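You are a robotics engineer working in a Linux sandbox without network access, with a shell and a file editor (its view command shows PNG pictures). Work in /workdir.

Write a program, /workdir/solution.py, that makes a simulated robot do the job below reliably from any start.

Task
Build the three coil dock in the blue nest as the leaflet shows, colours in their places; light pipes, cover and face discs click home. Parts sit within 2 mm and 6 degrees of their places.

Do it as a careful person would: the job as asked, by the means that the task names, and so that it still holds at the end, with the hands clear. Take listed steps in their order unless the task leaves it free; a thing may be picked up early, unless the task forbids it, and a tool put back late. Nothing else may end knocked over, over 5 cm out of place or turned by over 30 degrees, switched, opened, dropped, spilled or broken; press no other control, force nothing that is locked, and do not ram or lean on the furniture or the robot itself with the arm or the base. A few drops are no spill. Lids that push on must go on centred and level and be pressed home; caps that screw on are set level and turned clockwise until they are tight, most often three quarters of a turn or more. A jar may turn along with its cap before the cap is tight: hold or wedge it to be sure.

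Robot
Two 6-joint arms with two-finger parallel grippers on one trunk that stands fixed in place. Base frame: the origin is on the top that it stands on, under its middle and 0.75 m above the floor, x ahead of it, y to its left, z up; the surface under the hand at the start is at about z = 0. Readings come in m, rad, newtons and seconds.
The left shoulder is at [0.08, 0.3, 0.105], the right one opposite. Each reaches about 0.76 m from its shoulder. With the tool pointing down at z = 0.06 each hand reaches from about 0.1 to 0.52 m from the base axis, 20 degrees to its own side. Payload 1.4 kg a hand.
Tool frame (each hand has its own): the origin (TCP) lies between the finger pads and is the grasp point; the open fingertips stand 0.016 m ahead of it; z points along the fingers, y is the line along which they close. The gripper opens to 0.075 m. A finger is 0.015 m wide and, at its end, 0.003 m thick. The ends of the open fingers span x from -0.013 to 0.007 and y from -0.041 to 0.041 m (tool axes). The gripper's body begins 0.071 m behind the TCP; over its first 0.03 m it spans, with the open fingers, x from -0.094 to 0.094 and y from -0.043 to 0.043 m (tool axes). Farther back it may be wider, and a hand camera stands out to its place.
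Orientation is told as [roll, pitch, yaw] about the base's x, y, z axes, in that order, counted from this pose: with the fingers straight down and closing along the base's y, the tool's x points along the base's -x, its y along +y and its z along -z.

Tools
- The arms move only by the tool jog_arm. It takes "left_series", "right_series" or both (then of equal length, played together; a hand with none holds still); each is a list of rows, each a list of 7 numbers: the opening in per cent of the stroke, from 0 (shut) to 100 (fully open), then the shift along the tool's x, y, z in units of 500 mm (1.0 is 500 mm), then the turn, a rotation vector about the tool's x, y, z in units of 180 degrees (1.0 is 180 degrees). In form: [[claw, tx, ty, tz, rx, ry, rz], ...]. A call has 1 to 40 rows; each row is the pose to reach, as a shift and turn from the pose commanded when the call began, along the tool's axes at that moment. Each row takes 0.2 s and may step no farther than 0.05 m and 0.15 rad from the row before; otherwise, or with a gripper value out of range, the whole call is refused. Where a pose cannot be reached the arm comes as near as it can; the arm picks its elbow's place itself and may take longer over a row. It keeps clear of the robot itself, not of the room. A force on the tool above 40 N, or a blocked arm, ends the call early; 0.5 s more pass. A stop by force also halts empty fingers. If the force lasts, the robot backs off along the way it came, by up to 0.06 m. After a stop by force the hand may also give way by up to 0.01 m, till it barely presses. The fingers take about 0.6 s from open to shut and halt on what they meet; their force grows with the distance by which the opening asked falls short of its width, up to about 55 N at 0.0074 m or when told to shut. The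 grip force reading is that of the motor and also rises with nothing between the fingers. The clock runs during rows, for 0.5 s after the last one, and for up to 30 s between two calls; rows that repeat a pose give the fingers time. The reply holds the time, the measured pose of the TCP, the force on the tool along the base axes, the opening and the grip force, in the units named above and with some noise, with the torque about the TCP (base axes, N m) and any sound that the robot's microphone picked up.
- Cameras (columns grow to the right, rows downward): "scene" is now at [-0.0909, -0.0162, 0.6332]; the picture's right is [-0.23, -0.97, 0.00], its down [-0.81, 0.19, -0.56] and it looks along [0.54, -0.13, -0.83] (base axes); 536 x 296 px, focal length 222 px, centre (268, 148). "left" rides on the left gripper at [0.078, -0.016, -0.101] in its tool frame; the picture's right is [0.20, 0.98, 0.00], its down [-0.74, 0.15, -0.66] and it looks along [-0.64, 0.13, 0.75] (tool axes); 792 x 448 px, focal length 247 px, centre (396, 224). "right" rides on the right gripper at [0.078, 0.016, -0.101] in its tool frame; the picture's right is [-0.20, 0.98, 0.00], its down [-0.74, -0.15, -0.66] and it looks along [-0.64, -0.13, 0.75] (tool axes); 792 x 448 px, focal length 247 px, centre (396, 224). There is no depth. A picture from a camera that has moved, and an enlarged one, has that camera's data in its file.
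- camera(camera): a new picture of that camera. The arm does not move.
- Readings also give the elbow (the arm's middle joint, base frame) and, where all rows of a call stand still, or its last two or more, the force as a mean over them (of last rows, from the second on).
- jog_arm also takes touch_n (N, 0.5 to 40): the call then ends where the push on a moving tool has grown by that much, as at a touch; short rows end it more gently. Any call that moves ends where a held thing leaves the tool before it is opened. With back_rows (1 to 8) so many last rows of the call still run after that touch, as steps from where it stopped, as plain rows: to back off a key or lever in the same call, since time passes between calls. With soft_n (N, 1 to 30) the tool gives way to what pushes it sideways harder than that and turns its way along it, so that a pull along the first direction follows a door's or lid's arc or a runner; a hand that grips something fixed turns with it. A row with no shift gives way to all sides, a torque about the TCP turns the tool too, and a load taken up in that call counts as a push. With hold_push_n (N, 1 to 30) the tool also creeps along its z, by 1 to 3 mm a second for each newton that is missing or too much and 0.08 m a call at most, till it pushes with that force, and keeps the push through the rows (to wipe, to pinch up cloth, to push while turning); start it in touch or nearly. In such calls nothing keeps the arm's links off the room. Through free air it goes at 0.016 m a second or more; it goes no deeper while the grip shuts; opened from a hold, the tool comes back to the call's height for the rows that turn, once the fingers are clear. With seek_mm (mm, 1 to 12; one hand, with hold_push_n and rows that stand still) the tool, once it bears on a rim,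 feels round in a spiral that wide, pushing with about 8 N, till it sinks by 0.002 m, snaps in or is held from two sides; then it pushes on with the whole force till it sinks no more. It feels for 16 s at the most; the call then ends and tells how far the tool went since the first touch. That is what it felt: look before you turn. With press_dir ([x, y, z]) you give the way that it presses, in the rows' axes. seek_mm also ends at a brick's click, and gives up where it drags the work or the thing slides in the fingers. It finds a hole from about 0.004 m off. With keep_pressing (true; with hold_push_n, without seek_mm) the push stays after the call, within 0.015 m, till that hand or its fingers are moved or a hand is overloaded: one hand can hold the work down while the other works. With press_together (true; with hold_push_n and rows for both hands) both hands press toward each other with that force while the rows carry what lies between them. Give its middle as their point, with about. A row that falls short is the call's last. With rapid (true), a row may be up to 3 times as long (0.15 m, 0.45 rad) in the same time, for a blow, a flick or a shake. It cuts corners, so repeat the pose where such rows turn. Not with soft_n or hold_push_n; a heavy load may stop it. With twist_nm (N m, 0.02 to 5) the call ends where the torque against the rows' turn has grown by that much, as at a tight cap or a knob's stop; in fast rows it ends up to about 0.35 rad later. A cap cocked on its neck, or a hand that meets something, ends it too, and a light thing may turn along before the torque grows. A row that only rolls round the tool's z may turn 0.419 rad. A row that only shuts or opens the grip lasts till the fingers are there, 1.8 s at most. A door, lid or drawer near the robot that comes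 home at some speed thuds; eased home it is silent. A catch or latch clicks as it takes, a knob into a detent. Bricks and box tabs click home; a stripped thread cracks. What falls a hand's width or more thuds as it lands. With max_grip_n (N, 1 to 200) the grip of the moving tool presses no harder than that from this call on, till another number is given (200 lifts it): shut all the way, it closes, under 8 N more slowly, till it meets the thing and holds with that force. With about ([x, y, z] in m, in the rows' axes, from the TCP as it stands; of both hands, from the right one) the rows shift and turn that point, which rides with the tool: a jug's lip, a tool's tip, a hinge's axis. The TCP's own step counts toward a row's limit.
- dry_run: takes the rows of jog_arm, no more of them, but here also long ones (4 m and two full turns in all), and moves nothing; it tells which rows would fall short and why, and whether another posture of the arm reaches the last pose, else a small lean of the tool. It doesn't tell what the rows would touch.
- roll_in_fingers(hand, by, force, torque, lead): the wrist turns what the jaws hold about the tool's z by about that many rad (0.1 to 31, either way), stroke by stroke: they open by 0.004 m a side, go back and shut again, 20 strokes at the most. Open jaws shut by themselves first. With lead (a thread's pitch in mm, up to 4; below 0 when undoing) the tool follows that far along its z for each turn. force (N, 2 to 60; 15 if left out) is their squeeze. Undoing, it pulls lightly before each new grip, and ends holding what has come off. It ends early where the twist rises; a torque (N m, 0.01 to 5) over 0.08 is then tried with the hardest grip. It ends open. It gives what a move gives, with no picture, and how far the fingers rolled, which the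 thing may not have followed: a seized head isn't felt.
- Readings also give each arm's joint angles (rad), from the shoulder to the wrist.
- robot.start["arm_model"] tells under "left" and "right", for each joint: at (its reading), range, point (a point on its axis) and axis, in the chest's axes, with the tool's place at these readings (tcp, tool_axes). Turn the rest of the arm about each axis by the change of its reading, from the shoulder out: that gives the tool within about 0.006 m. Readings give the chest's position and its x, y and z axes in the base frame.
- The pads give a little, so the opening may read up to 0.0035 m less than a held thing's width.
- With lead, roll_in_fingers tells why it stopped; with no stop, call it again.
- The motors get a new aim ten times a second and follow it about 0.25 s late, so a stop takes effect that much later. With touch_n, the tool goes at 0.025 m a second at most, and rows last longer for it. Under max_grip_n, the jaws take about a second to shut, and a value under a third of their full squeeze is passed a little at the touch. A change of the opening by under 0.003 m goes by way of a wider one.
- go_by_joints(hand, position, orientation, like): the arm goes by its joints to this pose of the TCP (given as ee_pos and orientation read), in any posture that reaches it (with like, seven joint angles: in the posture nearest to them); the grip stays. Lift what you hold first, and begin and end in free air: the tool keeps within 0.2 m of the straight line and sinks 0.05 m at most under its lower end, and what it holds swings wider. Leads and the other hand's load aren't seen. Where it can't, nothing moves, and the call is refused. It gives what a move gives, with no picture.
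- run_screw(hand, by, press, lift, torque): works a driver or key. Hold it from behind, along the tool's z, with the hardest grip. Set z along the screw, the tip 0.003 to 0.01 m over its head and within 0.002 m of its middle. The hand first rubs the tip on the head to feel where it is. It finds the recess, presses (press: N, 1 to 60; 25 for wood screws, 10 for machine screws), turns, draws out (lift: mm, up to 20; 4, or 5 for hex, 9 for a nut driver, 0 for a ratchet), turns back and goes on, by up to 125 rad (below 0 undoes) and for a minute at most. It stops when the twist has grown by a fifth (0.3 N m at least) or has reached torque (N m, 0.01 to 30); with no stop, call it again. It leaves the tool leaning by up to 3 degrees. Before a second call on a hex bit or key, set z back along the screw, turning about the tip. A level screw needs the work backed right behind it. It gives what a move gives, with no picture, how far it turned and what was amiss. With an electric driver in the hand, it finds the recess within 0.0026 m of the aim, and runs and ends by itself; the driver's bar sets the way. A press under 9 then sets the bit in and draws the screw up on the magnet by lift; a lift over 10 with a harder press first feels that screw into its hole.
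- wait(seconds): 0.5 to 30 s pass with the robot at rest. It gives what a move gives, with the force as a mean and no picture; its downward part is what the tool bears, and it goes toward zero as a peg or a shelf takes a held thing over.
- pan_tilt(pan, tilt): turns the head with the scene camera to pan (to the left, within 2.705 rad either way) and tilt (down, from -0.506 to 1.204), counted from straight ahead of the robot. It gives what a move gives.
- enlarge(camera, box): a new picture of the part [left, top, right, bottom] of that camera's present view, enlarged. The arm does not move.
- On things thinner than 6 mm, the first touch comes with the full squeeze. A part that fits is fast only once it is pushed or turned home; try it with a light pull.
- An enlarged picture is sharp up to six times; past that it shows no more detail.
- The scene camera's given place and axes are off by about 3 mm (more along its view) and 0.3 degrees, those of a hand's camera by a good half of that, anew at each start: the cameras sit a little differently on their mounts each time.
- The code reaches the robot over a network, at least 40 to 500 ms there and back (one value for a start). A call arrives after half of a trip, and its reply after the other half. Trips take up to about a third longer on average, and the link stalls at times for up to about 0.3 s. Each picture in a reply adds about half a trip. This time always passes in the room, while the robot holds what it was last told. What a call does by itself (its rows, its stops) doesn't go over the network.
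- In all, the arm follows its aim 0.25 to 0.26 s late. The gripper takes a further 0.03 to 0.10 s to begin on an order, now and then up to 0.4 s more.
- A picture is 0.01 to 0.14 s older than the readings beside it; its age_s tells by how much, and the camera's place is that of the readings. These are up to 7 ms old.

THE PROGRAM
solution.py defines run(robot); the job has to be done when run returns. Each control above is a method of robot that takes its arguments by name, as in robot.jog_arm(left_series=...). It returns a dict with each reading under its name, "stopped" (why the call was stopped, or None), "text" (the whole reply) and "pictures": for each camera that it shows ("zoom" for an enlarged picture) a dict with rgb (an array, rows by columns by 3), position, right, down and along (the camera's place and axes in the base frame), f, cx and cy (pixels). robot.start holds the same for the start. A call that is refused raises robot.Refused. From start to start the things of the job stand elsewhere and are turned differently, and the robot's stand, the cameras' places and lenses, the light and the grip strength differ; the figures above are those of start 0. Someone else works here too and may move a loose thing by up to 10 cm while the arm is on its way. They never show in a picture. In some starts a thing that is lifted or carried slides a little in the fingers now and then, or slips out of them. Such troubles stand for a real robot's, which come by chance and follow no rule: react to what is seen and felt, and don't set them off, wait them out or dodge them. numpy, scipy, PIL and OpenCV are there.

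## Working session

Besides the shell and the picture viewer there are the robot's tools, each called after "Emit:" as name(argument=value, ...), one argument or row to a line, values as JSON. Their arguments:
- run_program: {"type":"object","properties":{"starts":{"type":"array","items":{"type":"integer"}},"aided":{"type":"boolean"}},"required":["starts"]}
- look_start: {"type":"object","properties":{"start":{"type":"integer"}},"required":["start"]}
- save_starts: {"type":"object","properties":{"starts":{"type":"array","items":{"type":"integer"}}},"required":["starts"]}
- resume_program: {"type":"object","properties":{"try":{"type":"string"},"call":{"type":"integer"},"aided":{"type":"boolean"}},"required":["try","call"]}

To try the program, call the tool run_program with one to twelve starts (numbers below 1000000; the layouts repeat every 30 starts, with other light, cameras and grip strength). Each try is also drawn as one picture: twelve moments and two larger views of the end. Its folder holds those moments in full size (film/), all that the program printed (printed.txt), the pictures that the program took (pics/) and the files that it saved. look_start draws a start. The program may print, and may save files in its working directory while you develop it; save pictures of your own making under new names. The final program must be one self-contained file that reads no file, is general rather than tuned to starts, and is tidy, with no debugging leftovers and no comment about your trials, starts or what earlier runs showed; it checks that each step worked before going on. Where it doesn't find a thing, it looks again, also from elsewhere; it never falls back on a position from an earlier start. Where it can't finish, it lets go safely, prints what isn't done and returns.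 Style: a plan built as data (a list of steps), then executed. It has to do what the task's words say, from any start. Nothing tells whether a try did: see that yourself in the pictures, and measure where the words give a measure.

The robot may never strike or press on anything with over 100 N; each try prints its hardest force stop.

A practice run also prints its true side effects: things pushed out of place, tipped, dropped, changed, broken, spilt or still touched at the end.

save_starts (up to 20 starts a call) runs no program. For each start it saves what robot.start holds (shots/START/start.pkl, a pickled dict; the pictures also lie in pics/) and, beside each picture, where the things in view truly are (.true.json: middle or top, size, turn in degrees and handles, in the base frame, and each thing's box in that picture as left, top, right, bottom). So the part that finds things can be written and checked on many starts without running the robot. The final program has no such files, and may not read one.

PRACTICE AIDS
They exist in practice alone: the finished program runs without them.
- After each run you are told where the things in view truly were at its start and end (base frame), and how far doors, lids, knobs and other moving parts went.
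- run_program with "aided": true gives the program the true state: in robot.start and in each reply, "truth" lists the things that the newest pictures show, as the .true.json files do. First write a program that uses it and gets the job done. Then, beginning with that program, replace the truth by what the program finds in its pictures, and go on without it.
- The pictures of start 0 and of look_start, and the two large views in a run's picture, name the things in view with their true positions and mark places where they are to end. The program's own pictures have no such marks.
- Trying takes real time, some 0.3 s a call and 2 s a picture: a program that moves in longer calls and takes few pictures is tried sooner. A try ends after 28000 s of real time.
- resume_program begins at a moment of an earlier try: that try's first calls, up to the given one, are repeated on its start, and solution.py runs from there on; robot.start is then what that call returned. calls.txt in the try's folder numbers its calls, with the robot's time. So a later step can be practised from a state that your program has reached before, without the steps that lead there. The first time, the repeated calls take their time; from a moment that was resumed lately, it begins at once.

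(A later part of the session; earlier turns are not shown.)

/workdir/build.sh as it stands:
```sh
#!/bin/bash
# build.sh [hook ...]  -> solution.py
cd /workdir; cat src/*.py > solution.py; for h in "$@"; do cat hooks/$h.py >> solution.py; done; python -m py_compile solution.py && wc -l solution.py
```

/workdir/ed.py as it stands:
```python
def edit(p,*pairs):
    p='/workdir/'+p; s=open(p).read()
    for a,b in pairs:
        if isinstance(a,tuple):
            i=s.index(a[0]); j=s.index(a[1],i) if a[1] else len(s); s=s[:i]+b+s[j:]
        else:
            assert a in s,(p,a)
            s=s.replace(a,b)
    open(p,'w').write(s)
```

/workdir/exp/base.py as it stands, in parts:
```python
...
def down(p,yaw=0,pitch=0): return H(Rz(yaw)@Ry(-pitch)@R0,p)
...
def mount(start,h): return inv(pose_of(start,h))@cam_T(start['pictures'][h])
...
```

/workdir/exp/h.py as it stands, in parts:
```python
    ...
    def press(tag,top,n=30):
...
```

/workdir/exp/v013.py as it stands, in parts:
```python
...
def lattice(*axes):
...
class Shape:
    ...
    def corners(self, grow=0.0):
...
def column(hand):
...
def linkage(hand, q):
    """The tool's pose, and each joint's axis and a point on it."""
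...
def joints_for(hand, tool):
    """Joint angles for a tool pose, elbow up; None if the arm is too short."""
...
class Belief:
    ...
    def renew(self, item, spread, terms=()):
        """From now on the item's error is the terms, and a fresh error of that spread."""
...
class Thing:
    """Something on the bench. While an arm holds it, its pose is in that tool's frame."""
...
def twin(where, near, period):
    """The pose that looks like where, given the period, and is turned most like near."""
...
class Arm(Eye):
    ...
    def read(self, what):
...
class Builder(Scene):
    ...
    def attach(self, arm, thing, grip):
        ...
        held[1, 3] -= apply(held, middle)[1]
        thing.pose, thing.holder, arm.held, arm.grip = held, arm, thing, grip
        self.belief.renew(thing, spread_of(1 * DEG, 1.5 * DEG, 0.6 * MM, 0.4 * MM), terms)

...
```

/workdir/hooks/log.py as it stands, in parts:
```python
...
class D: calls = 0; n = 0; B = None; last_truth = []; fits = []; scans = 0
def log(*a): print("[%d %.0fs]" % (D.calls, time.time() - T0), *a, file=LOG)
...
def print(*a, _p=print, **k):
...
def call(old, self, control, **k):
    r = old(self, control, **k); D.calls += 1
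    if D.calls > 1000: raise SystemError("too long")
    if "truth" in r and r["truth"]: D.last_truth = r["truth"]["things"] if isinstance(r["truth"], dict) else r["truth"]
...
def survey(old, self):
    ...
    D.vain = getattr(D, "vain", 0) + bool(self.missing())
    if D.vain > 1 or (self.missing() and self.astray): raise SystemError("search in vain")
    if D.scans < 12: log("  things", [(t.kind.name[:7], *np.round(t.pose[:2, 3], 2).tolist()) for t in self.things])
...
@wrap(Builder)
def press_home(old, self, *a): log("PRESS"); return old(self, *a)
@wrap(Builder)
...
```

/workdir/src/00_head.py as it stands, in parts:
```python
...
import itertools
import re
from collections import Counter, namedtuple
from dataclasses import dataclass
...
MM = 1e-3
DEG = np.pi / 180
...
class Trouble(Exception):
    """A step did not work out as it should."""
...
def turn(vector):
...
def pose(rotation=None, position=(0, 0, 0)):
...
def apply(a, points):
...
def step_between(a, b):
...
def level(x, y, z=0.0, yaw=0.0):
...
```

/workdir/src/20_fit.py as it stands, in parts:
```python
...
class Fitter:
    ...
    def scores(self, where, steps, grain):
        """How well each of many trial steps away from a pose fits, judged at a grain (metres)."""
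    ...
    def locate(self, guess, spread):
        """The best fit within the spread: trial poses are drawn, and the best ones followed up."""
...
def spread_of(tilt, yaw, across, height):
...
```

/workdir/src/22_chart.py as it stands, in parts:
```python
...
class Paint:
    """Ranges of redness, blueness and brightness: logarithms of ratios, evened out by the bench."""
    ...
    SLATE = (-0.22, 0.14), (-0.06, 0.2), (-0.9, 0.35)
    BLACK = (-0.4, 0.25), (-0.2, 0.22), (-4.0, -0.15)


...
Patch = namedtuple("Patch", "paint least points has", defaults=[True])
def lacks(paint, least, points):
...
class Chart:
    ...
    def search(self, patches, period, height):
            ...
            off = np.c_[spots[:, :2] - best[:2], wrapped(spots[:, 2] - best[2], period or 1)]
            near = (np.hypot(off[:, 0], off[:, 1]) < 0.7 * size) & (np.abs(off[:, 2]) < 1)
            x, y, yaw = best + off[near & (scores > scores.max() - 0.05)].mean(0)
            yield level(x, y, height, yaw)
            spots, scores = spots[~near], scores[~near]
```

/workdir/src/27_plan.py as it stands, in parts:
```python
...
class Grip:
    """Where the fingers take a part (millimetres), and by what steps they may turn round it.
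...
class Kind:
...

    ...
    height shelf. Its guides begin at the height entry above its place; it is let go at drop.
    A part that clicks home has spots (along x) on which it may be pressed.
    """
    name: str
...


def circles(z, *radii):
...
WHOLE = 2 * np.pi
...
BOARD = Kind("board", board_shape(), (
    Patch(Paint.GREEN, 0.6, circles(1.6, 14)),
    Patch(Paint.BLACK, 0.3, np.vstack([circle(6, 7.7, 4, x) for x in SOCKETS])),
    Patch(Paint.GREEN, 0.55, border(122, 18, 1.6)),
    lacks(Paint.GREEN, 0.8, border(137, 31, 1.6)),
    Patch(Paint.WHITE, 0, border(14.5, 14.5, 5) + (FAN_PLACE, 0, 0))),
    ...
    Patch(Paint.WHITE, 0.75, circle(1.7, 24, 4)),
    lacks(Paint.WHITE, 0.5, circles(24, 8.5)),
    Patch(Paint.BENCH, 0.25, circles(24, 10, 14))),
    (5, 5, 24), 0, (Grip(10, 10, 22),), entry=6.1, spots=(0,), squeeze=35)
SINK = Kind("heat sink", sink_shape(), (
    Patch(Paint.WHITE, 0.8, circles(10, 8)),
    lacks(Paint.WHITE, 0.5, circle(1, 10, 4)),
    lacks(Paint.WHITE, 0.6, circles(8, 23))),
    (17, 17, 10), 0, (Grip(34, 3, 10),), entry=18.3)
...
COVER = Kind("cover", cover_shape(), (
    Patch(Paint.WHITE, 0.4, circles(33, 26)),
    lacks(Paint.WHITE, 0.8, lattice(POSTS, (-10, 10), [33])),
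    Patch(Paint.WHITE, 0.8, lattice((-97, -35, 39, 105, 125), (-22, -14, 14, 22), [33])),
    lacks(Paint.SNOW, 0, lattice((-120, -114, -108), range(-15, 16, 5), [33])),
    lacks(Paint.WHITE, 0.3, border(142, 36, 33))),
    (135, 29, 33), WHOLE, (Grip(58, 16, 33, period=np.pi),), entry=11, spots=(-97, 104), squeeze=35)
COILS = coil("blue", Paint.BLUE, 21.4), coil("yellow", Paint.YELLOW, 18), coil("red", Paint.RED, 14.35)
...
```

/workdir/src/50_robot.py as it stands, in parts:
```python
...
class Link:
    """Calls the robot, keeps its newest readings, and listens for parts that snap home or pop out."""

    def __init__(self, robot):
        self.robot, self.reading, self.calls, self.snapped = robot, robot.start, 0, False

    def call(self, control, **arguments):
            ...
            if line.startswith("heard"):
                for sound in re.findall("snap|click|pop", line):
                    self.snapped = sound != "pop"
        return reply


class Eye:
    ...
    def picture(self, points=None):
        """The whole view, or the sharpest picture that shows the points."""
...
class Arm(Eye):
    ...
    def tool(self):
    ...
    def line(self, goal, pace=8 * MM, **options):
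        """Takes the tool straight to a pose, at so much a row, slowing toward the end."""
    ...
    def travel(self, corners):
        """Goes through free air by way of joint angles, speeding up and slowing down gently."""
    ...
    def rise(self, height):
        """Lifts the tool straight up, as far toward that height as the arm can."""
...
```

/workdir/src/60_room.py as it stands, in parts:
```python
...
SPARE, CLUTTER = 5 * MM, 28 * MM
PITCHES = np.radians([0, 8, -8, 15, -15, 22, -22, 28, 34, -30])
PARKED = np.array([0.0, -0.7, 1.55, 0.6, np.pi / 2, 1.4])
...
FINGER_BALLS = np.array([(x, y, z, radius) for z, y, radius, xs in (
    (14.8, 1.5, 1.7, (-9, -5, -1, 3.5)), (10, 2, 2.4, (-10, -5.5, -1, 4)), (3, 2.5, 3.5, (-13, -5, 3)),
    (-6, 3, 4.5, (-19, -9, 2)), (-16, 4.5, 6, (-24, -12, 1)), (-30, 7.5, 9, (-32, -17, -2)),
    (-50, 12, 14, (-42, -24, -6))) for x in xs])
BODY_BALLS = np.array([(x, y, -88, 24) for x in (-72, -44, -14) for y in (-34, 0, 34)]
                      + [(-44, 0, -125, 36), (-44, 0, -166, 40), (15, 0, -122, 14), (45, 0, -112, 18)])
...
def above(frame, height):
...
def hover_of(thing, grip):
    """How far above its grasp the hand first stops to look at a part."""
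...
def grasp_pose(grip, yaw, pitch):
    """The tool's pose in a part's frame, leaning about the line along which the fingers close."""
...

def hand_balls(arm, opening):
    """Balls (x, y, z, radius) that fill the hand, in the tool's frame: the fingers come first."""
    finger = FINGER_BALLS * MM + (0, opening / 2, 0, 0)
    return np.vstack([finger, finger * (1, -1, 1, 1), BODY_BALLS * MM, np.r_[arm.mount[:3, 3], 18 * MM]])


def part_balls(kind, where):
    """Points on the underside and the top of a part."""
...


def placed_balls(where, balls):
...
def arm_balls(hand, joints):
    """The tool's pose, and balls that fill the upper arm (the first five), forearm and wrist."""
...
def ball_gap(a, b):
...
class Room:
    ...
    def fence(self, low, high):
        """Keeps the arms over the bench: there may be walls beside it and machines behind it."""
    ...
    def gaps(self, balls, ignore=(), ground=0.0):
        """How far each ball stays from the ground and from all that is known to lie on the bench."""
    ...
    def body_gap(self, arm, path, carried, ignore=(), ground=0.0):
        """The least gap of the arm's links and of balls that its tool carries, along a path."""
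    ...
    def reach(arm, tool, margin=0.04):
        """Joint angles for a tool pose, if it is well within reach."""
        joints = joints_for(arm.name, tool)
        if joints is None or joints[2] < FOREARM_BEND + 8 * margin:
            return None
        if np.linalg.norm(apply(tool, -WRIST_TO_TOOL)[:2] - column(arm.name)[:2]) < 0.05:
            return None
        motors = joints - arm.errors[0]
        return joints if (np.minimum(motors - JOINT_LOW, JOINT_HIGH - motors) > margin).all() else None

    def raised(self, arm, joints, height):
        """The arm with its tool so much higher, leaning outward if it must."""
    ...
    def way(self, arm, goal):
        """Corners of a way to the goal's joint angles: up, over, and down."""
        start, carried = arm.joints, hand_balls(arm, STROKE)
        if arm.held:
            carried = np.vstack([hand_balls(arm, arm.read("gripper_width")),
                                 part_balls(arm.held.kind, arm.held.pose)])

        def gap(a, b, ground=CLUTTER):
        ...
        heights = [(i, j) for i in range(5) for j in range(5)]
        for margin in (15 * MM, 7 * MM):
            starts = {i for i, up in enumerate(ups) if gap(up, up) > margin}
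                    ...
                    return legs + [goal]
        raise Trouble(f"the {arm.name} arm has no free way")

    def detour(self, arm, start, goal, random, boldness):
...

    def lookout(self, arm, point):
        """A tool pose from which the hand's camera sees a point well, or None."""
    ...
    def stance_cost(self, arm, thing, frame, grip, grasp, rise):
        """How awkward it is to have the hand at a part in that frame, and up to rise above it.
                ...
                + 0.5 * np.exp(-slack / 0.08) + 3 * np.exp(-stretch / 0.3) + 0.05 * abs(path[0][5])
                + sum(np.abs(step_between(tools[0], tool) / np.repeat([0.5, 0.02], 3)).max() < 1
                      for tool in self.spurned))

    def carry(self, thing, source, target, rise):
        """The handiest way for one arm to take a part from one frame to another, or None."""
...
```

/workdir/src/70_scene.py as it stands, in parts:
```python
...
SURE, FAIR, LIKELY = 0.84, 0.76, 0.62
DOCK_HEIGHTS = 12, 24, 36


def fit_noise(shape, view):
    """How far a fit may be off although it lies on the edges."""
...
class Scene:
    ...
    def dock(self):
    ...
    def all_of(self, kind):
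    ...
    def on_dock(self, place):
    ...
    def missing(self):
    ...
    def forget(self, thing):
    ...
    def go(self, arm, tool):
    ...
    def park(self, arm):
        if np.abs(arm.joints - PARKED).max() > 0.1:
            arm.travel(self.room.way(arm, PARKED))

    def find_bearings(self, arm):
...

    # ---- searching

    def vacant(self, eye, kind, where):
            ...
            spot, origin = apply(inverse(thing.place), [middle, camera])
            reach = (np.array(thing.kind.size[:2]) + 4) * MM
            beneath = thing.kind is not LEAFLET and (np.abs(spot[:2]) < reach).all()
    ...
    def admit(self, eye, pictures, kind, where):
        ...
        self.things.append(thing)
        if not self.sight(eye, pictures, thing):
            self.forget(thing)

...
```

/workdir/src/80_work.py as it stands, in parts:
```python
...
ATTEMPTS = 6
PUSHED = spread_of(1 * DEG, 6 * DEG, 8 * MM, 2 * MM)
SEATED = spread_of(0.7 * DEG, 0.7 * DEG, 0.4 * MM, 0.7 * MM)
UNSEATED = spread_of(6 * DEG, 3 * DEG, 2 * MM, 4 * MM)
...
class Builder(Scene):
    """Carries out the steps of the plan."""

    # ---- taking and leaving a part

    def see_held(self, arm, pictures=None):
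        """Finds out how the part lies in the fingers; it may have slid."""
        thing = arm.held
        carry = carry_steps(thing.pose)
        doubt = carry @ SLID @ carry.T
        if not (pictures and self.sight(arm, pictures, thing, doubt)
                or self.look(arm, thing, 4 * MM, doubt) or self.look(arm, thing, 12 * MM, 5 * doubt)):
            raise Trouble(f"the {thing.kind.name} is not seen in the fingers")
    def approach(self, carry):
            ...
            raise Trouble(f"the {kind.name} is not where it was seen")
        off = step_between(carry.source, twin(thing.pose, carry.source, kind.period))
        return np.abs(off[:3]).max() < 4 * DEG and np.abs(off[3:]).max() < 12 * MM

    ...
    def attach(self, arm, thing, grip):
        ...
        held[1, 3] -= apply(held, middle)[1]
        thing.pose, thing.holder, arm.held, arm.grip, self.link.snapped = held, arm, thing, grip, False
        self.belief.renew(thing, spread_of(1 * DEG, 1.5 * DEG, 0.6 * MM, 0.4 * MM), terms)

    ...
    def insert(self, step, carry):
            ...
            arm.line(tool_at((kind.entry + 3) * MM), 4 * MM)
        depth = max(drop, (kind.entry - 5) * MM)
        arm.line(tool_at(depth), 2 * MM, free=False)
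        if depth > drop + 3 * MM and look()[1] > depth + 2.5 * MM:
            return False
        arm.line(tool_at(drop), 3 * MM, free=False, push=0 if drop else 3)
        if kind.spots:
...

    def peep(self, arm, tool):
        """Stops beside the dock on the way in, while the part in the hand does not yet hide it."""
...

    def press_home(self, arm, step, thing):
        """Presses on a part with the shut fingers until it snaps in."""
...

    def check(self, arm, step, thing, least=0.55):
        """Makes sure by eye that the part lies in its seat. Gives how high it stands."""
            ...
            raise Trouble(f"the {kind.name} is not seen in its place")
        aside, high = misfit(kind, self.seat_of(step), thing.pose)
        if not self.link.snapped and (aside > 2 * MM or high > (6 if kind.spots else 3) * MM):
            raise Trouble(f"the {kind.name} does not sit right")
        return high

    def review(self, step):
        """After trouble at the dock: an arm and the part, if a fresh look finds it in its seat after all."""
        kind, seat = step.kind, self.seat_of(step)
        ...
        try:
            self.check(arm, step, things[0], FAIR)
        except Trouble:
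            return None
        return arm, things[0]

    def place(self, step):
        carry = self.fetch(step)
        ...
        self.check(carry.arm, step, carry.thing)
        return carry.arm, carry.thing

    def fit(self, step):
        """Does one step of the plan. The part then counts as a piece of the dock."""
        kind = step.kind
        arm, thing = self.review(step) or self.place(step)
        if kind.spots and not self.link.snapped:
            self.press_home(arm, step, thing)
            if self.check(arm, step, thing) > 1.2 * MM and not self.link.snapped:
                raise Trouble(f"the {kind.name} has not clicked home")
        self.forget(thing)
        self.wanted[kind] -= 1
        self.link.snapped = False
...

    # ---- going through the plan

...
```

View /workdir/view/a.png

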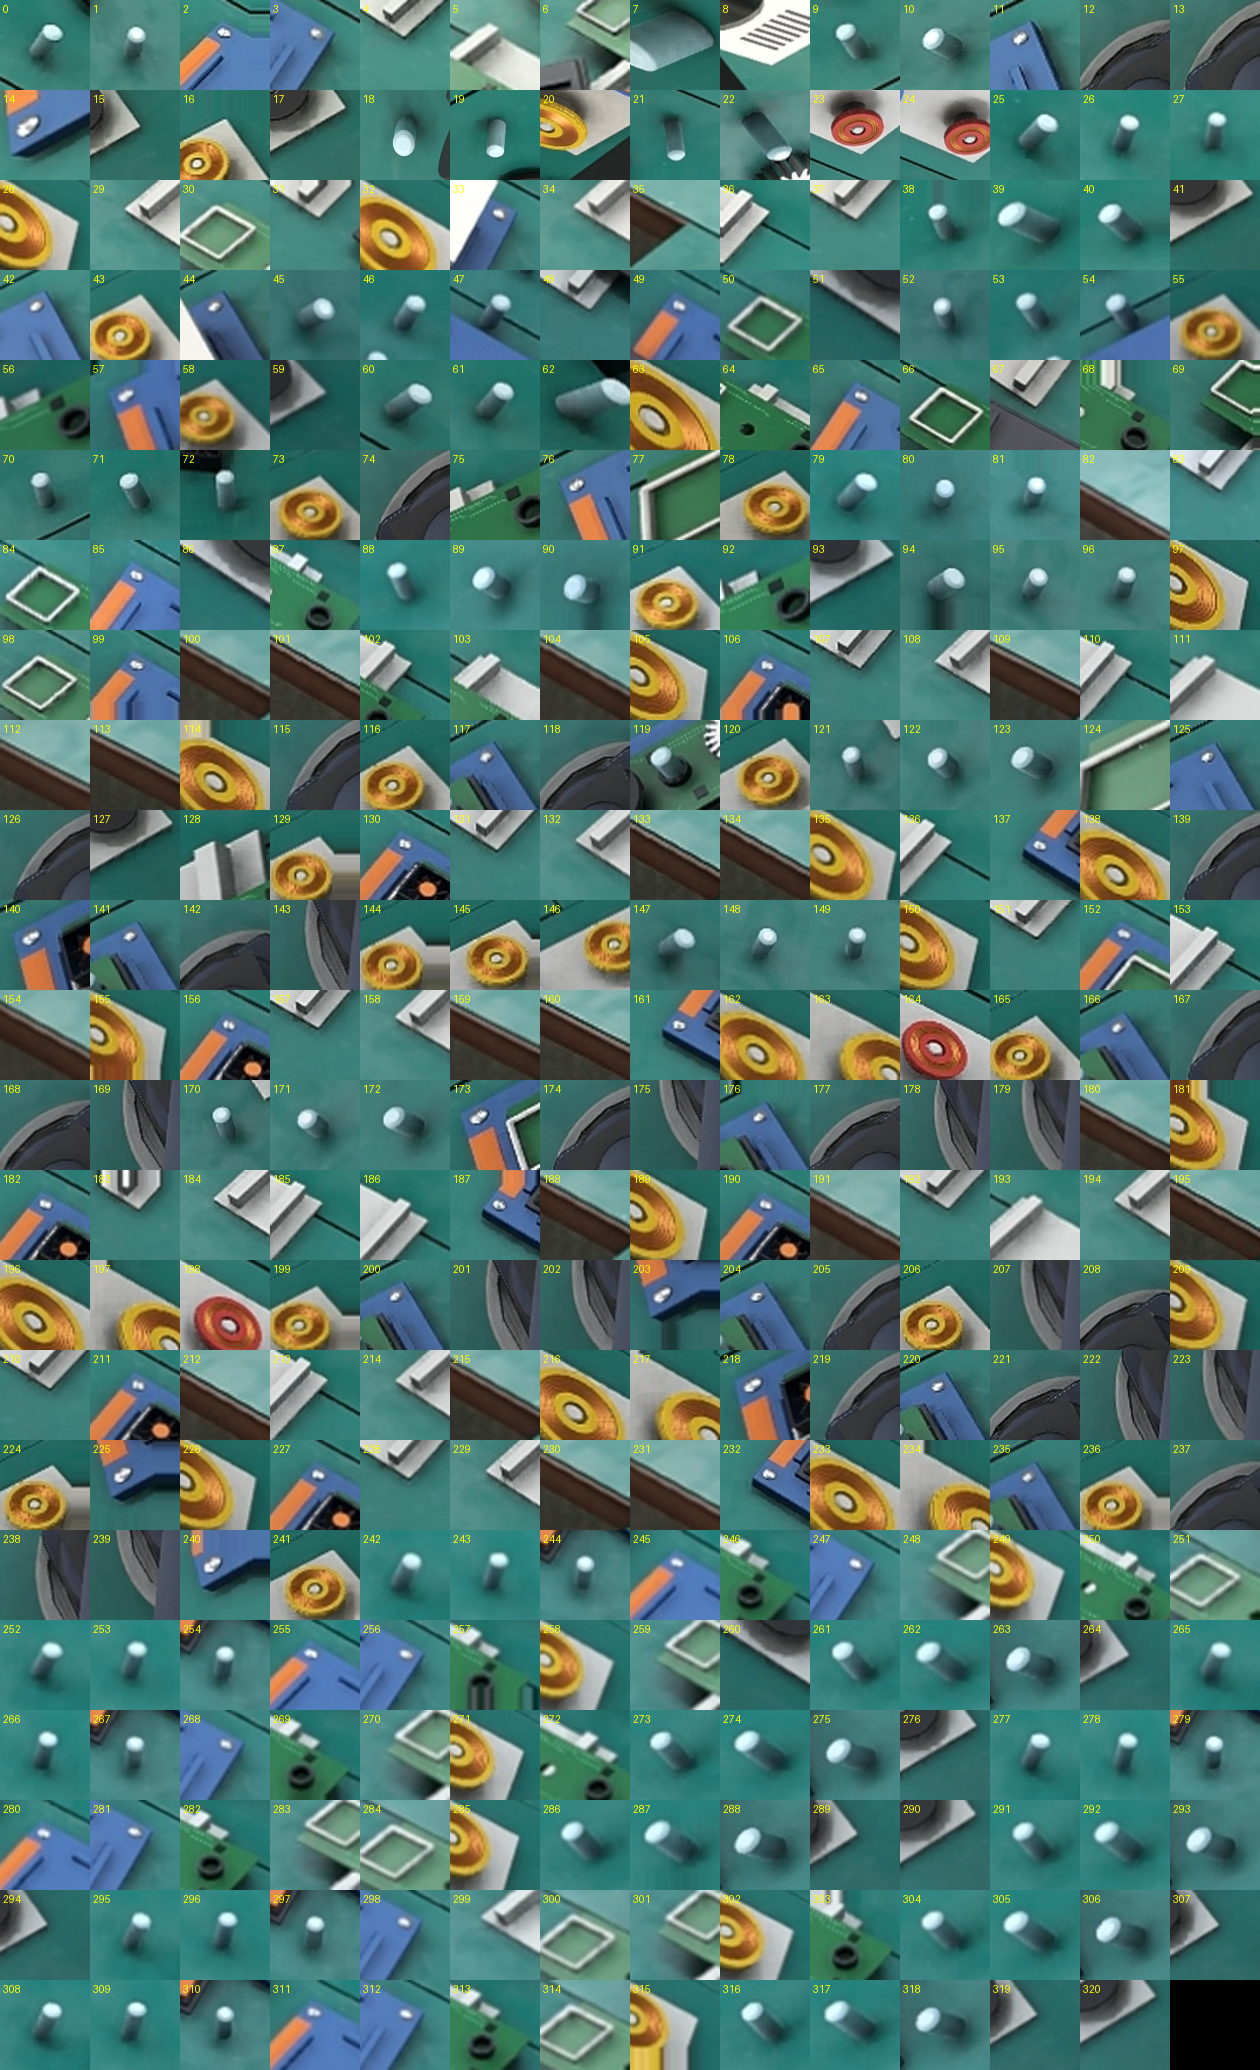

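```bash
cd /workdir && python - <<'E'
from ed import edit
edit('src/22_chart.py',
("""    BLACK = (-0.4""","""    GLASS = (-0.58, -0.1), (-0.025, 0.2), (-0.7, 1.1)
    BLACK = (-0.4"""),
("""            near = (np.hypot(off[:, 0], off[:, 1]) < 0.7 * size) & (np.abs(off[:, 2]) < 1)
            x, y, yaw = best + off[near & (scores > scores.max() - 0.05)].mean(0)
""","""            apart = np.hypot(off[:, 0], off[:, 1])
            near = (apart < 0.7 * size) & (np.abs(off[:, 2]) < 1)
            x, y, yaw = best + off[near & (apart < 10 * MM) & (scores > scores.max() - 0.05)].mean(0)
"""))
edit('src/27_plan.py',
("""    lacks(Paint.WHITE, 0.5, circles(24, 8.5)),
""","""    Patch(Paint.GLASS, 0.6, lattice([0], [0], range(4, 15, 2))),
    lacks(Paint.WHITE, 0.5, circles(24, 8.5)),
"""),
("    A part that clicks home has spots (along x) on which it may be pressed.\n",
 "    A part that clicks home has spots (along x) on which it may be pressed.\n"),
("spots=(-97, 104)","spots=(-114, 127)"))
edit('src/50_robot.py',
("and listens for parts that snap home or pop out.","and counts the parts that it has heard click home."),
("self.calls, self.snapped = robot, robot.start, 0, False","self.calls, self.clicks = robot, robot.start, 0, 0"),
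("""                for sound in re.findall("snap|click|pop", line):
                    self.snapped = sound != "pop"
""","""                self.clicks += line.count("snap") - line.count("pop")
"""))
edit('src/00_head.py',("import re\n",""))
edit('src/70_scene.py',
("reach = (np.array(thing.kind.size[:2]) + 4) * MM","reach = np.maximum(np.array(thing.kind.size[:2]) + 4, 25) * MM"),
("        if not self.sight(eye, pictures, thing):\n            self.forget(thing)","        if not self.sight(eye, pictures, thing, least=FAIR if kind.grips else LIKELY):\n            self.forget(thing)"),
("""        joints = joints_for(arm.name, tool)
        if joints is None:
            raise Trouble(f"the {arm.name} arm cannot reach")
        arm.travel(self.room.way(arm, joints))
""","""        joints = joints_for(arm.name, tool)
        way = None if joints is None else self.room.way(arm, joints)
        if way is None:
            self.room.spurned.append(tool)
            raise Trouble(f"the {arm.name} arm has no free way")
        arm.travel(way)
"""),
("""            arm.travel(self.room.way(arm, PARKED))
""","""            way = self.room.way(arm, PARKED)
            if way is None:
                raise Trouble(f"the {arm.name} arm has no free way back")
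            arm.travel(way)
"""),
("""    # ---- searching
""","""    def right_way_round(self, arm, thing):
        \"\"\"Whether a long part fits a picture better as it is thought to lie than end for end.\"\"\"
        view, _, spread = self.expect(arm, thing)
        fitter = self.fitter(arm, [arm.picture(apply(thing.pose, thing.shape.corners(5 * MM)))], thing)
        fits = [fitter.locate(view @ ends, spread + PUSHED / 25) for ends in (np.eye(4), END_FOR_END)]
        return np.argmax([fit.count * (fit.support - 0.6) for fit in fits]) == 0

    # ---- searching
"""),
("DOCK_HEIGHTS = 12, 24, 36\n","DOCK_HEIGHTS = 12, 24, 36\nEND_FOR_END = level(4 * MM, 0, 0, np.pi)\nPUSHED = spread_of(1 * DEG, 6 * DEG, 8 * MM, 2 * MM)\n"))
edit('src/60_room.py',
("""        raise Trouble(f"the {arm.name} arm has no free way")
""","""        return None
"""),
("a way to the goal's joint angles: up, over, and down.","a way to the goal's joint angles: up, over, and down. None if there is no way."),
("for margin in (15 * MM, 7 * MM):","for margin in (15 * MM, 7 * MM, 2 * MM):"),
("""                + sum(np.abs(step_between(tools[0], tool) / np.repeat([0.5, 0.02], 3)).max() < 1
""","""                + sum(np.abs(step_between(tools[0], tool) / (0.5, 0.5, 0.5, 0.03, 0.02, 0.07)).max() < 1
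"""))
edit('src/80_work.py',
("PUSHED = spread_of(1 * DEG, 6 * DEG, 8 * MM, 2 * MM)\n","PUSHES = 3, 5, 7, 9\n"),
('''    """Carries out the steps of the plan."""
''','''    """Carries out the steps of the plan."""

    def __init__(self, robot):
        super().__init__(robot)
        self.clicking = []

    @property
    def all_clicked(self):
        """Whether every clicking part up to the present step has been heard to go home and stay."""
        return self.link.clicks >= len(self.clicking)
'''),
("""        off = step_between(carry.source, twin(thing.pose, carry.source, kind.period))
""","""        if kind in (BOARD, COVER) and not self.right_way_round(arm, thing):
            thing.pose = thing.pose @ END_FOR_END
            self.belief.renew(thing, PUSHED / 9)
        off = step_between(carry.source, twin(thing.pose, carry.source, kind.period))
"""),
("""        thing.pose, thing.holder, arm.held, arm.grip, self.link.snapped = held, arm, thing, grip, False
""","""        thing.pose, thing.holder, arm.held, arm.grip = held, arm, thing, grip
"""),
("""        depth = max(drop, (kind.entry - 5) * MM)
""","""        depth, clicks = max(drop, (kind.entry - 5) * MM), self.link.clicks
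"""),
(("        arm.line(tool_at(drop), 3 * MM, free=False, push=0 if drop else 3)","    def peep"),"""        for push in PUSHES if kind.spots else [0 if drop else 3]:
            if self.link.clicks <= clicks:
                arm.line(tool_at(drop), 3 * MM, free=False, push=push)
        return self.link.clicks > clicks or look()[1] < drop + (4 if kind.spots else 2.2) * MM

"""),
(("    def press_home(self","    def check(self"),'''    def press(self, step, x):
        """Presses lightly with the shut fingers on a spot of a part in the dock, until it clicks."""
        kind, seat = step.kind, self.seat_of(step)
        grip, thing, options = Grip(0, kind.size[2], kind.size[2] + 0.5, x), Thing(kind, seat), []
        for arm, pitch, yaw in itertools.product(self.arms, PITCHES[:7], np.arange(0, WHOLE, 30 * DEG)):
            grasp = grasp_pose(grip, yaw, pitch)
            options.append((self.room.stance_cost(arm, thing, seat, grip, grasp, 25 * MM) + 5 * pitch ** 2
                            + 0.5 * np.linalg.norm(arm.tool[:3, 3] - seat[:3, 3]), arm, grasp))
        cost, arm, grasp = min(options, key=lambda option: option[0])
        if cost < np.inf:
            self.find_bearings(arm)
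            arm.opening = 0
            self.go(arm, above(seat, 15 * MM) @ grasp)
            self.see_dock(arm)
            arm.line(above(self.seat_of(step), 4 * MM) @ grasp, 4 * MM)
            for push in PUSHES:
                if not self.all_clicked:
                    arm.line(self.seat_of(step) @ grasp, 2 * MM, free=False, push=push)
            arm.rise(25 * MM)

    def secure(self):
        """While a click is owing, presses on the clicking parts, the newest first."""
        for step in reversed(self.clicking):
            for x in step.kind.spots:
                if not self.all_clicked:
                    self.press(step, x)

'''),
(("        aside, high = misfit(kind, self.seat_of(step), thing.pose)","    def review("),"""        aside, high = misfit(kind, self.seat_of(step), thing.pose)
        if not (kind.spots and self.all_clicked) and (aside > 2 * MM or high > (4 if kind.spots else 3) * MM):
            raise Trouble(f"the {kind.name} does not sit right")
        return high

"""),
(("    def fit(self, step):","    # ---- going through"),'''    def fit(self, step):
        """Does one step of the plan. The part then counts as a piece of the dock."""
        kind = step.kind
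        arm, thing = self.review(step) or self.place(step)
        self.forget(thing)
        self.wanted[kind] -= 1
        self.dock.shape.add(thing.shape, step.x, NEST_TOP + step.z, edges=kind is not SINK)
        arm.rise(max(0, self.dock.shape.bounds[1, 2] + 0.025 - arm.tool[2, 3]))

'''))
E
grep -n "snapped" src/*.py hooks/*.py
```

```text
hooks/log.py:77:    r = old(self, step, c); log("INSERT", step.kind.name, r, "snap" if self.link.snapped and step.kind.spots else "", fmt(step_between(twin(self.seat_of(step), c.thing.place, step.kind.period), c.thing.place))); return r
```

```bash
cd /workdir && python - <<'E'
from ed import edit
edit('src/80_work.py',
("""        grip, thing, options = Grip(0, kind.size[2], kind.size[2] + 0.5, x), Thing(kind, seat), []
""","""        thing = next((thing for thing in self.all_of(kind) if self.on_dock(thing.pose)), Thing(kind, seat))
        grip, options = Grip(0, kind.size[2], kind.size[2] + 0.5, x), []
"""),
(("    def secure(self):","    def check("),'''    def secure(self, step, thing):
        """While a click is owing, presses on the clicking parts, the newest first."""
        for earlier in 2 * self.clicking[::-1]:
            for x in earlier.kind.spots:
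                if not self.all_clicked:
                    self.press(earlier, x)
        if not self.all_clicked:
            arm = self.watch(thing.pose[:3, 3])
            if step.kind.spots and not (arm and self.check(arm, step, thing) < FLUSH):
                raise Trouble(f"the {step.kind.name} has not clicked home")
            print(f"A click was not heard with the {step.kind.name}, though all was pressed again.")
            self.link.clicks = len(self.clicking)

'''),
("PUSHES = 3, 5, 7, 9\n","PUSHES = 3, 5, 7, 9\nFLUSH = 1.5 * MM\n"),
("""        try:
            self.check(arm, step, things[0], FAIR)
        except Trouble:
            return None
        return arm, things[0]
""","""        try:
            high = self.check(arm, step, things[0], FAIR)
        except Trouble:
            return None
        return things[0] if high < FLUSH or self.all_clicked else None
"""),
("After trouble at the dock: an arm and the part, if","After trouble at the dock: the part, if"),
("        return carry.arm, carry.thing\n","        return carry.thing\n"),
("""        kind = step.kind
        arm, thing = self.review(step) or self.place(step)
        self.forget(thing)
        self.wanted[kind] -= 1
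        self.dock.shape.add(thing.shape, step.x, NEST_TOP + step.z, edges=kind is not SINK)
        arm.rise(max(0, self.dock.shape.bounds[1, 2] + 0.025 - arm.tool[2, 3]))
""","""        self.clicking = [earlier for earlier in PLAN[:PLAN.index(step) + 1] if earlier.kind.spots]
        thing = self.review(step) or self.place(step)
        for arm in self.arms:
            if (lacking := self.dock.shape.bounds[1, 2] + 0.025 - arm.tool[2, 3]) > 0:
                arm.rise(lacking)
        self.secure(step, thing)
        self.forget(thing)
        self.wanted[step.kind] -= 1
        self.dock.shape.add(thing.shape, step.x, NEST_TOP + step.z, edges=step.kind is not SINK)
"""))
edit('src/60_room.py',
(("def hand_balls(","def part_balls"),'''def hand_balls(arm, *openings):
    """Balls (x, y, z, radius) that fill the hand, in the tool's frame: the fingers come first."""
    finger = np.vstack([FINGER_BALLS * MM + (0, opening / 2, 0, 0) for opening in openings])
    return np.vstack([finger, finger * (1, -1, 1, 1), BODY_BALLS * MM, np.r_[arm.mount[:3, 3], 18 * MM]])


'''),
("""        start, carried = arm.joints, hand_balls(arm, STROKE)
        if arm.held:
            carried = np.vstack([hand_balls(arm, arm.read("gripper_width")),
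                                 part_balls(arm.held.kind, arm.held.pose)])
""","""        start, width = arm.joints, arm.read("gripper_width")
        carried = (np.vstack([hand_balls(arm, width), part_balls(arm.held.kind, arm.held.pose)]) if arm.held
                   else hand_balls(arm, width, arm.opening))
"""))
edit('hooks/log.py',('"snap" if self.link.snapped and step.kind.spots else ""','"clicks %d/%d" % (self.link.clicks, len(self.clicking))'),
('def press_home(old, self, *a): log("PRESS"); return old(self, *a)','def press(old, self, step, x): log("PRESS", step.kind.name, step.x, x); return old(self, step, x)'),
('''    if D.vain > 1 or (self.missing() and self.astray): raise SystemError("search in vain")''','''    if D.vain > 2: raise SystemError("search in vain")'''),
("if D.calls > 1000","if D.calls > 1400"))
E
cat > /tmp/w.py <<'E'
exec(open('/workdir/dev.py').read())
class R:
    class Refused(Exception): pass
R.start=pickle.load(open('/workdir/shots/9/start.pkl','rb')); B=Builder(R)
B.things.append(Thing(NEST,level(.3,.23,0,-np.pi/2)))
B.things.append(Thing(LEAFLET,level(.51,.26,0,0)))
B.room.fence(np.array([0,-.4]),np.array([.73,.8]))
Arm.joints=property(lambda s:s.q)
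for a in B.arms: a.q=PARKED.copy()
step=PLAN[5]
for r in (.062,.068,.074,.085,.1):
  out=[]
  for ang in range(-120,121,30):
    t=Thing(PIPE,level(.06+r*np.cos(ang*DEG),.3+r*np.sin(ang*DEG))); B.things.append(t)
    c=B.room.carry(t,t.pose,B.seat_of(step),.02)
    s='-'
    if c:
        tool=above(c.source,hover_of(t,c.grip))@c.grasp; q=joints_for(c.arm.name,tool); c.arm.q=PARKED.copy(); c.arm.opening=.04
        w=B.room.way(c.arm,q); s='%s%.1f/%d%s'%(c.arm.name[0],c.cost,np.arcsin(-c.grasp[2,0])/DEG,'' if w else ' NOWAY')
    out.append(s); B.things.remove(t)
  print(r,out)
E
python /tmp/w.py
```

```text
0.062 ['l4.4/-29 NOWAY', 'l4.4/-29 NOWAY', 'l4.4/-29 NOWAY', 'l4.4/-29 NOWAY', 'l4.4/-29 NOWAY', 'l4.4/-29 NOWAY', 'l4.4/-29 NOWAY', 'l4.4/-29 NOWAY', '-']
0.068 ['l3.0/-22 NOWAY', 'l3.0/-22 NOWAY', 'l3.0/-22 NOWAY', 'l2.9/-22 NOWAY', 'l2.9/-22 NOWAY', 'l2.9/-21 NOWAY', 'l3.0/-22 NOWAY', 'l3.0/-22 NOWAY', '-']
0.074 ['l2.2/-14 NOWAY', 'l2.2/-14 NOWAY', 'l2.2/-14 NOWAY', 'l2.1/-14 NOWAY', 'l2.1/-14 NOWAY', 'l2.1/-14 NOWAY', 'l2.2/-14 NOWAY', 'l2.2/-14 NOWAY', 'l2.4/-14 NOWAY']
0.085 ['l1.5/-14 NOWAY', 'l1.5/-14 NOWAY', 'l1.4/-14 NOWAY', 'l1.4/-14 NOWAY', 'l1.4/-14 NOWAY', 'l1.4/-14 NOWAY', 'l1.5/-14 NOWAY', 'l1.5/-14 NOWAY', 'l1.6/-14 NOWAY']
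0.1 ['l0.8/-8', 'l0.8/-8', 'l0.7/-8', 'l0.7/-8', 'l0.7/-8', 'l0.7/-7', 'l0.8/-8', 'l0.8/-8', 'l0.8/-8']
```

```bash
cd /workdir && cat >> /tmp/w.py <<'E'
t=Thing(PIPE,level(.123,.339)); B.things.append(t); c=B.room.carry(t,t.pose,B.seat_of(step),.02); arm=c.arm
tool=above(c.source,hover_of(t,c.grip))@c.grasp; q=joints_for(arm.name,tool); H=hand_balls(arm,.075,.04)
for h in (0,.02,.04,.07,.11):
    j=B.room.raised(arm,q,h); T,links=arm_balls(arm.name,j); b=placed_balls(T,H); g=B.room.gaps(b)
    print(h,j,'self %.1f'%(ball_gap(b,links[:5])/MM),'room %.1f'%(g.min()/MM),H[g.argmin()]/MM,'links %.1f'%(B.room.gaps(links[3:]).min()/MM))
E
sed -i 's/^for r in (.062,.068,.074,.085,.1):/for r in ():/' /tmp/w.py; python /tmp/w.py
```

```text
0 [-0.96  -0.378  2.448  1.318  1.482  0.338] self -4.8 room 4.2 [ 4.  39.5 10.   2.4] links 109.9
0.02 [-0.96  -0.398  2.379  1.407  1.482  0.338] self -9.5 room 4.2 [ 4.  39.5 10.   2.4] links 109.9
0.04 [-0.96  -0.409  2.305  1.492  1.482  0.338] self -14.2 room 4.2 [ 4.  39.5 10.   2.4] links 113.0
0.07 [-0.96  -0.826  2.261  1.504  1.482  0.338] self -7.4 room 22.1 [ 3.5 39.  14.8  1.7] links 77.4
0.11 [-0.96  -0.378  2.448  1.318  1.482  0.338] self -4.8 room 4.2 [ 4.  39.5 10.   2.4] links 109.9
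```

```bash
cd /workdir && python - <<'E'
from ed import edit
edit('src/60_room.py',
(("def hand_balls(","def part_balls"),'''def hand_balls(arm, opening):
    """Balls (x, y, z, radius) that fill the hand, in the tool's frame: the fingers come first."""
    finger = FINGER_BALLS * MM + (0, opening / 2, 0, 0)
    return np.vstack([finger, finger * (1, -1, 1, 1), BODY_BALLS * MM, np.r_[arm.mount[:3, 3], 18 * MM]])


'''),
(("    def raised(self","    def lookout"),'''    def raised(self, arm, joints, height, outward):
        """The arm with its tool so much higher and farther out, leaning outward if it must. Or None."""
        tool, axes, _ = linkage(arm.name, joints)
        position = tool[:3, 3] + height * UP + outward * np.cross(axes[1], UP)
        for lean in np.arange(0, 0.9, 0.05):
            if (found := self.reach(arm, pose(turn(-lean * axes[1]) @ tool[:3, :3], position), 0.02)) is not None:
                return found
        return None

    def way(self, arm, goal):
        """Corners of a way to the goal's joint angles: up, over, and down. None if there is no way."""
        start, carried = arm.joints, hand_balls(arm, arm.opening)
        if arm.held:
            carried = np.vstack([hand_balls(arm, arm.read("gripper_width")),
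                                 part_balls(arm.held.kind, arm.held.pose)])

        def gap(a, b, ground=CLUTTER):
            count = 2 + int(np.abs(b - a).max() / 0.04)
            return self.body_gap(arm, np.linspace(a, b, count), carried, ground=ground)

        def lifts(joints):
            """Higher and higher postures near these joint angles that come no nearer to anything."""
            found, least = [joints], min(gap(joints, joints, 0) - 2 * MM, 10 * MM)
            for height in (0.02, 0.04, 0.07, 0.11):
                higher = (self.raised(arm, joints, height, slant * height) for slant in (0, 0.5, 1, 2, -0.5))
                found.append(next((up for up in higher if up is not None and gap(joints, up, 0) > least), found[-1]))
            return found

        ups, downs, random = lifts(start), lifts(goal), np.random.default_rng(0)
        for margin in (15 * MM, 7 * MM, 2 * MM):
            starts = [i for i, up in enumerate(ups) if gap(up, up) > margin]
            ends = [j for j, down in enumerate(downs) if gap(down, down) > margin]
            pairs = sorted(itertools.product(starts, ends), key=sum)
            for i, j in pairs:
                if gap(ups[i], downs[j]) > margin:
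                    return [ups[i], downs[j], goal]
            for trial in range(150 if pairs else 0):
                i, j = pairs[random.integers(len(pairs))]
                legs = [ups[i], *self.detour(arm, ups[i], downs[j], random, 0.3 + trial / 100), downs[j]]
                if all(leg is not None for leg in legs) and all(gap(a, b) > margin for a, b in zip(legs, legs[1:])):
                    return legs + [goal]
        return None

    def detour(self, arm, start, goal, random, boldness):
        """Two postures between start and goal, higher up, and mostly drawn in toward the arm's column."""
        outward, rise = random.uniform(-0.2, 0.08) * boldness, random.uniform(0, 0.1) * boldness
        for share in np.sort(random.uniform(-0.2, 1.2, 2).clip(0, 1)):
            joints = start + share * (goal - start)
            joints[5] = start[5] + random.uniform(-0.3, 1.3) * (goal[5] - start[5])
            yield self.raised(arm, joints, rise, outward)

'''))
E
sed -i 's/^for r in ():/for r in (.062,.068,.074,.085,.1):/; /^t=Thing(PIPE,level(.123/,$d' /tmp/w.py; time python /tmp/w.py
```

```text
0.062 ['l4.4/-29', 'l4.4/-29', 'l4.4/-29', 'l4.4/-29', 'l4.4/-29', 'l4.4/-29', 'l4.4/-29', 'l4.4/-29', '-']
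0.068 ['l3.0/-22', 'l3.0/-22', 'l3.0/-22', 'l2.9/-22', 'l2.9/-22', 'l2.9/-21', 'l3.0/-22', 'l3.0/-22', '-']
0.074 ['l2.2/-14', 'l2.2/-14', 'l2.2/-14', 'l2.1/-14', 'l2.1/-14', 'l2.1/-14', 'l2.2/-14', 'l2.2/-14', 'l2.4/-14']
0.085 ['l1.5/-14', 'l1.5/-14', 'l1.4/-14', 'l1.4/-14', 'l1.4/-14', 'l1.4/-14', 'l1.5/-14', 'l1.5/-14', 'l1.6/-14']
0.1 ['l0.8/-8', 'l0.8/-8', 'l0.7/-8', 'l0.7/-8', 'l0.7/-8', 'l0.7/-7', 'l0.8/-8', 'l0.8/-8', 'l0.8/-8']
real	0m12.971s
user	0m12.807s
sys	0m0.100s
```

```bash
cd /workdir && ./build.sh log && python /tmp/s2.py 14 37 39 40 | cut -c1-250
```

```text
2224 solution.py
14 24s miss [] unk [] err 2.5 5.1 hints []
37 21s miss [] unk [] err 4.4 9.8 hints []
39 26s miss ['light pipe'] unk [] err 1.4 4.5 hints [(0.66, 'light pipe', [0.36, 0.63]), (0.65, 'light pipe', [0.2, -0.0])]
40 21s miss ['fan'] unk [] err 1.6 3.4 hints []
peak MB 223.2421875
```

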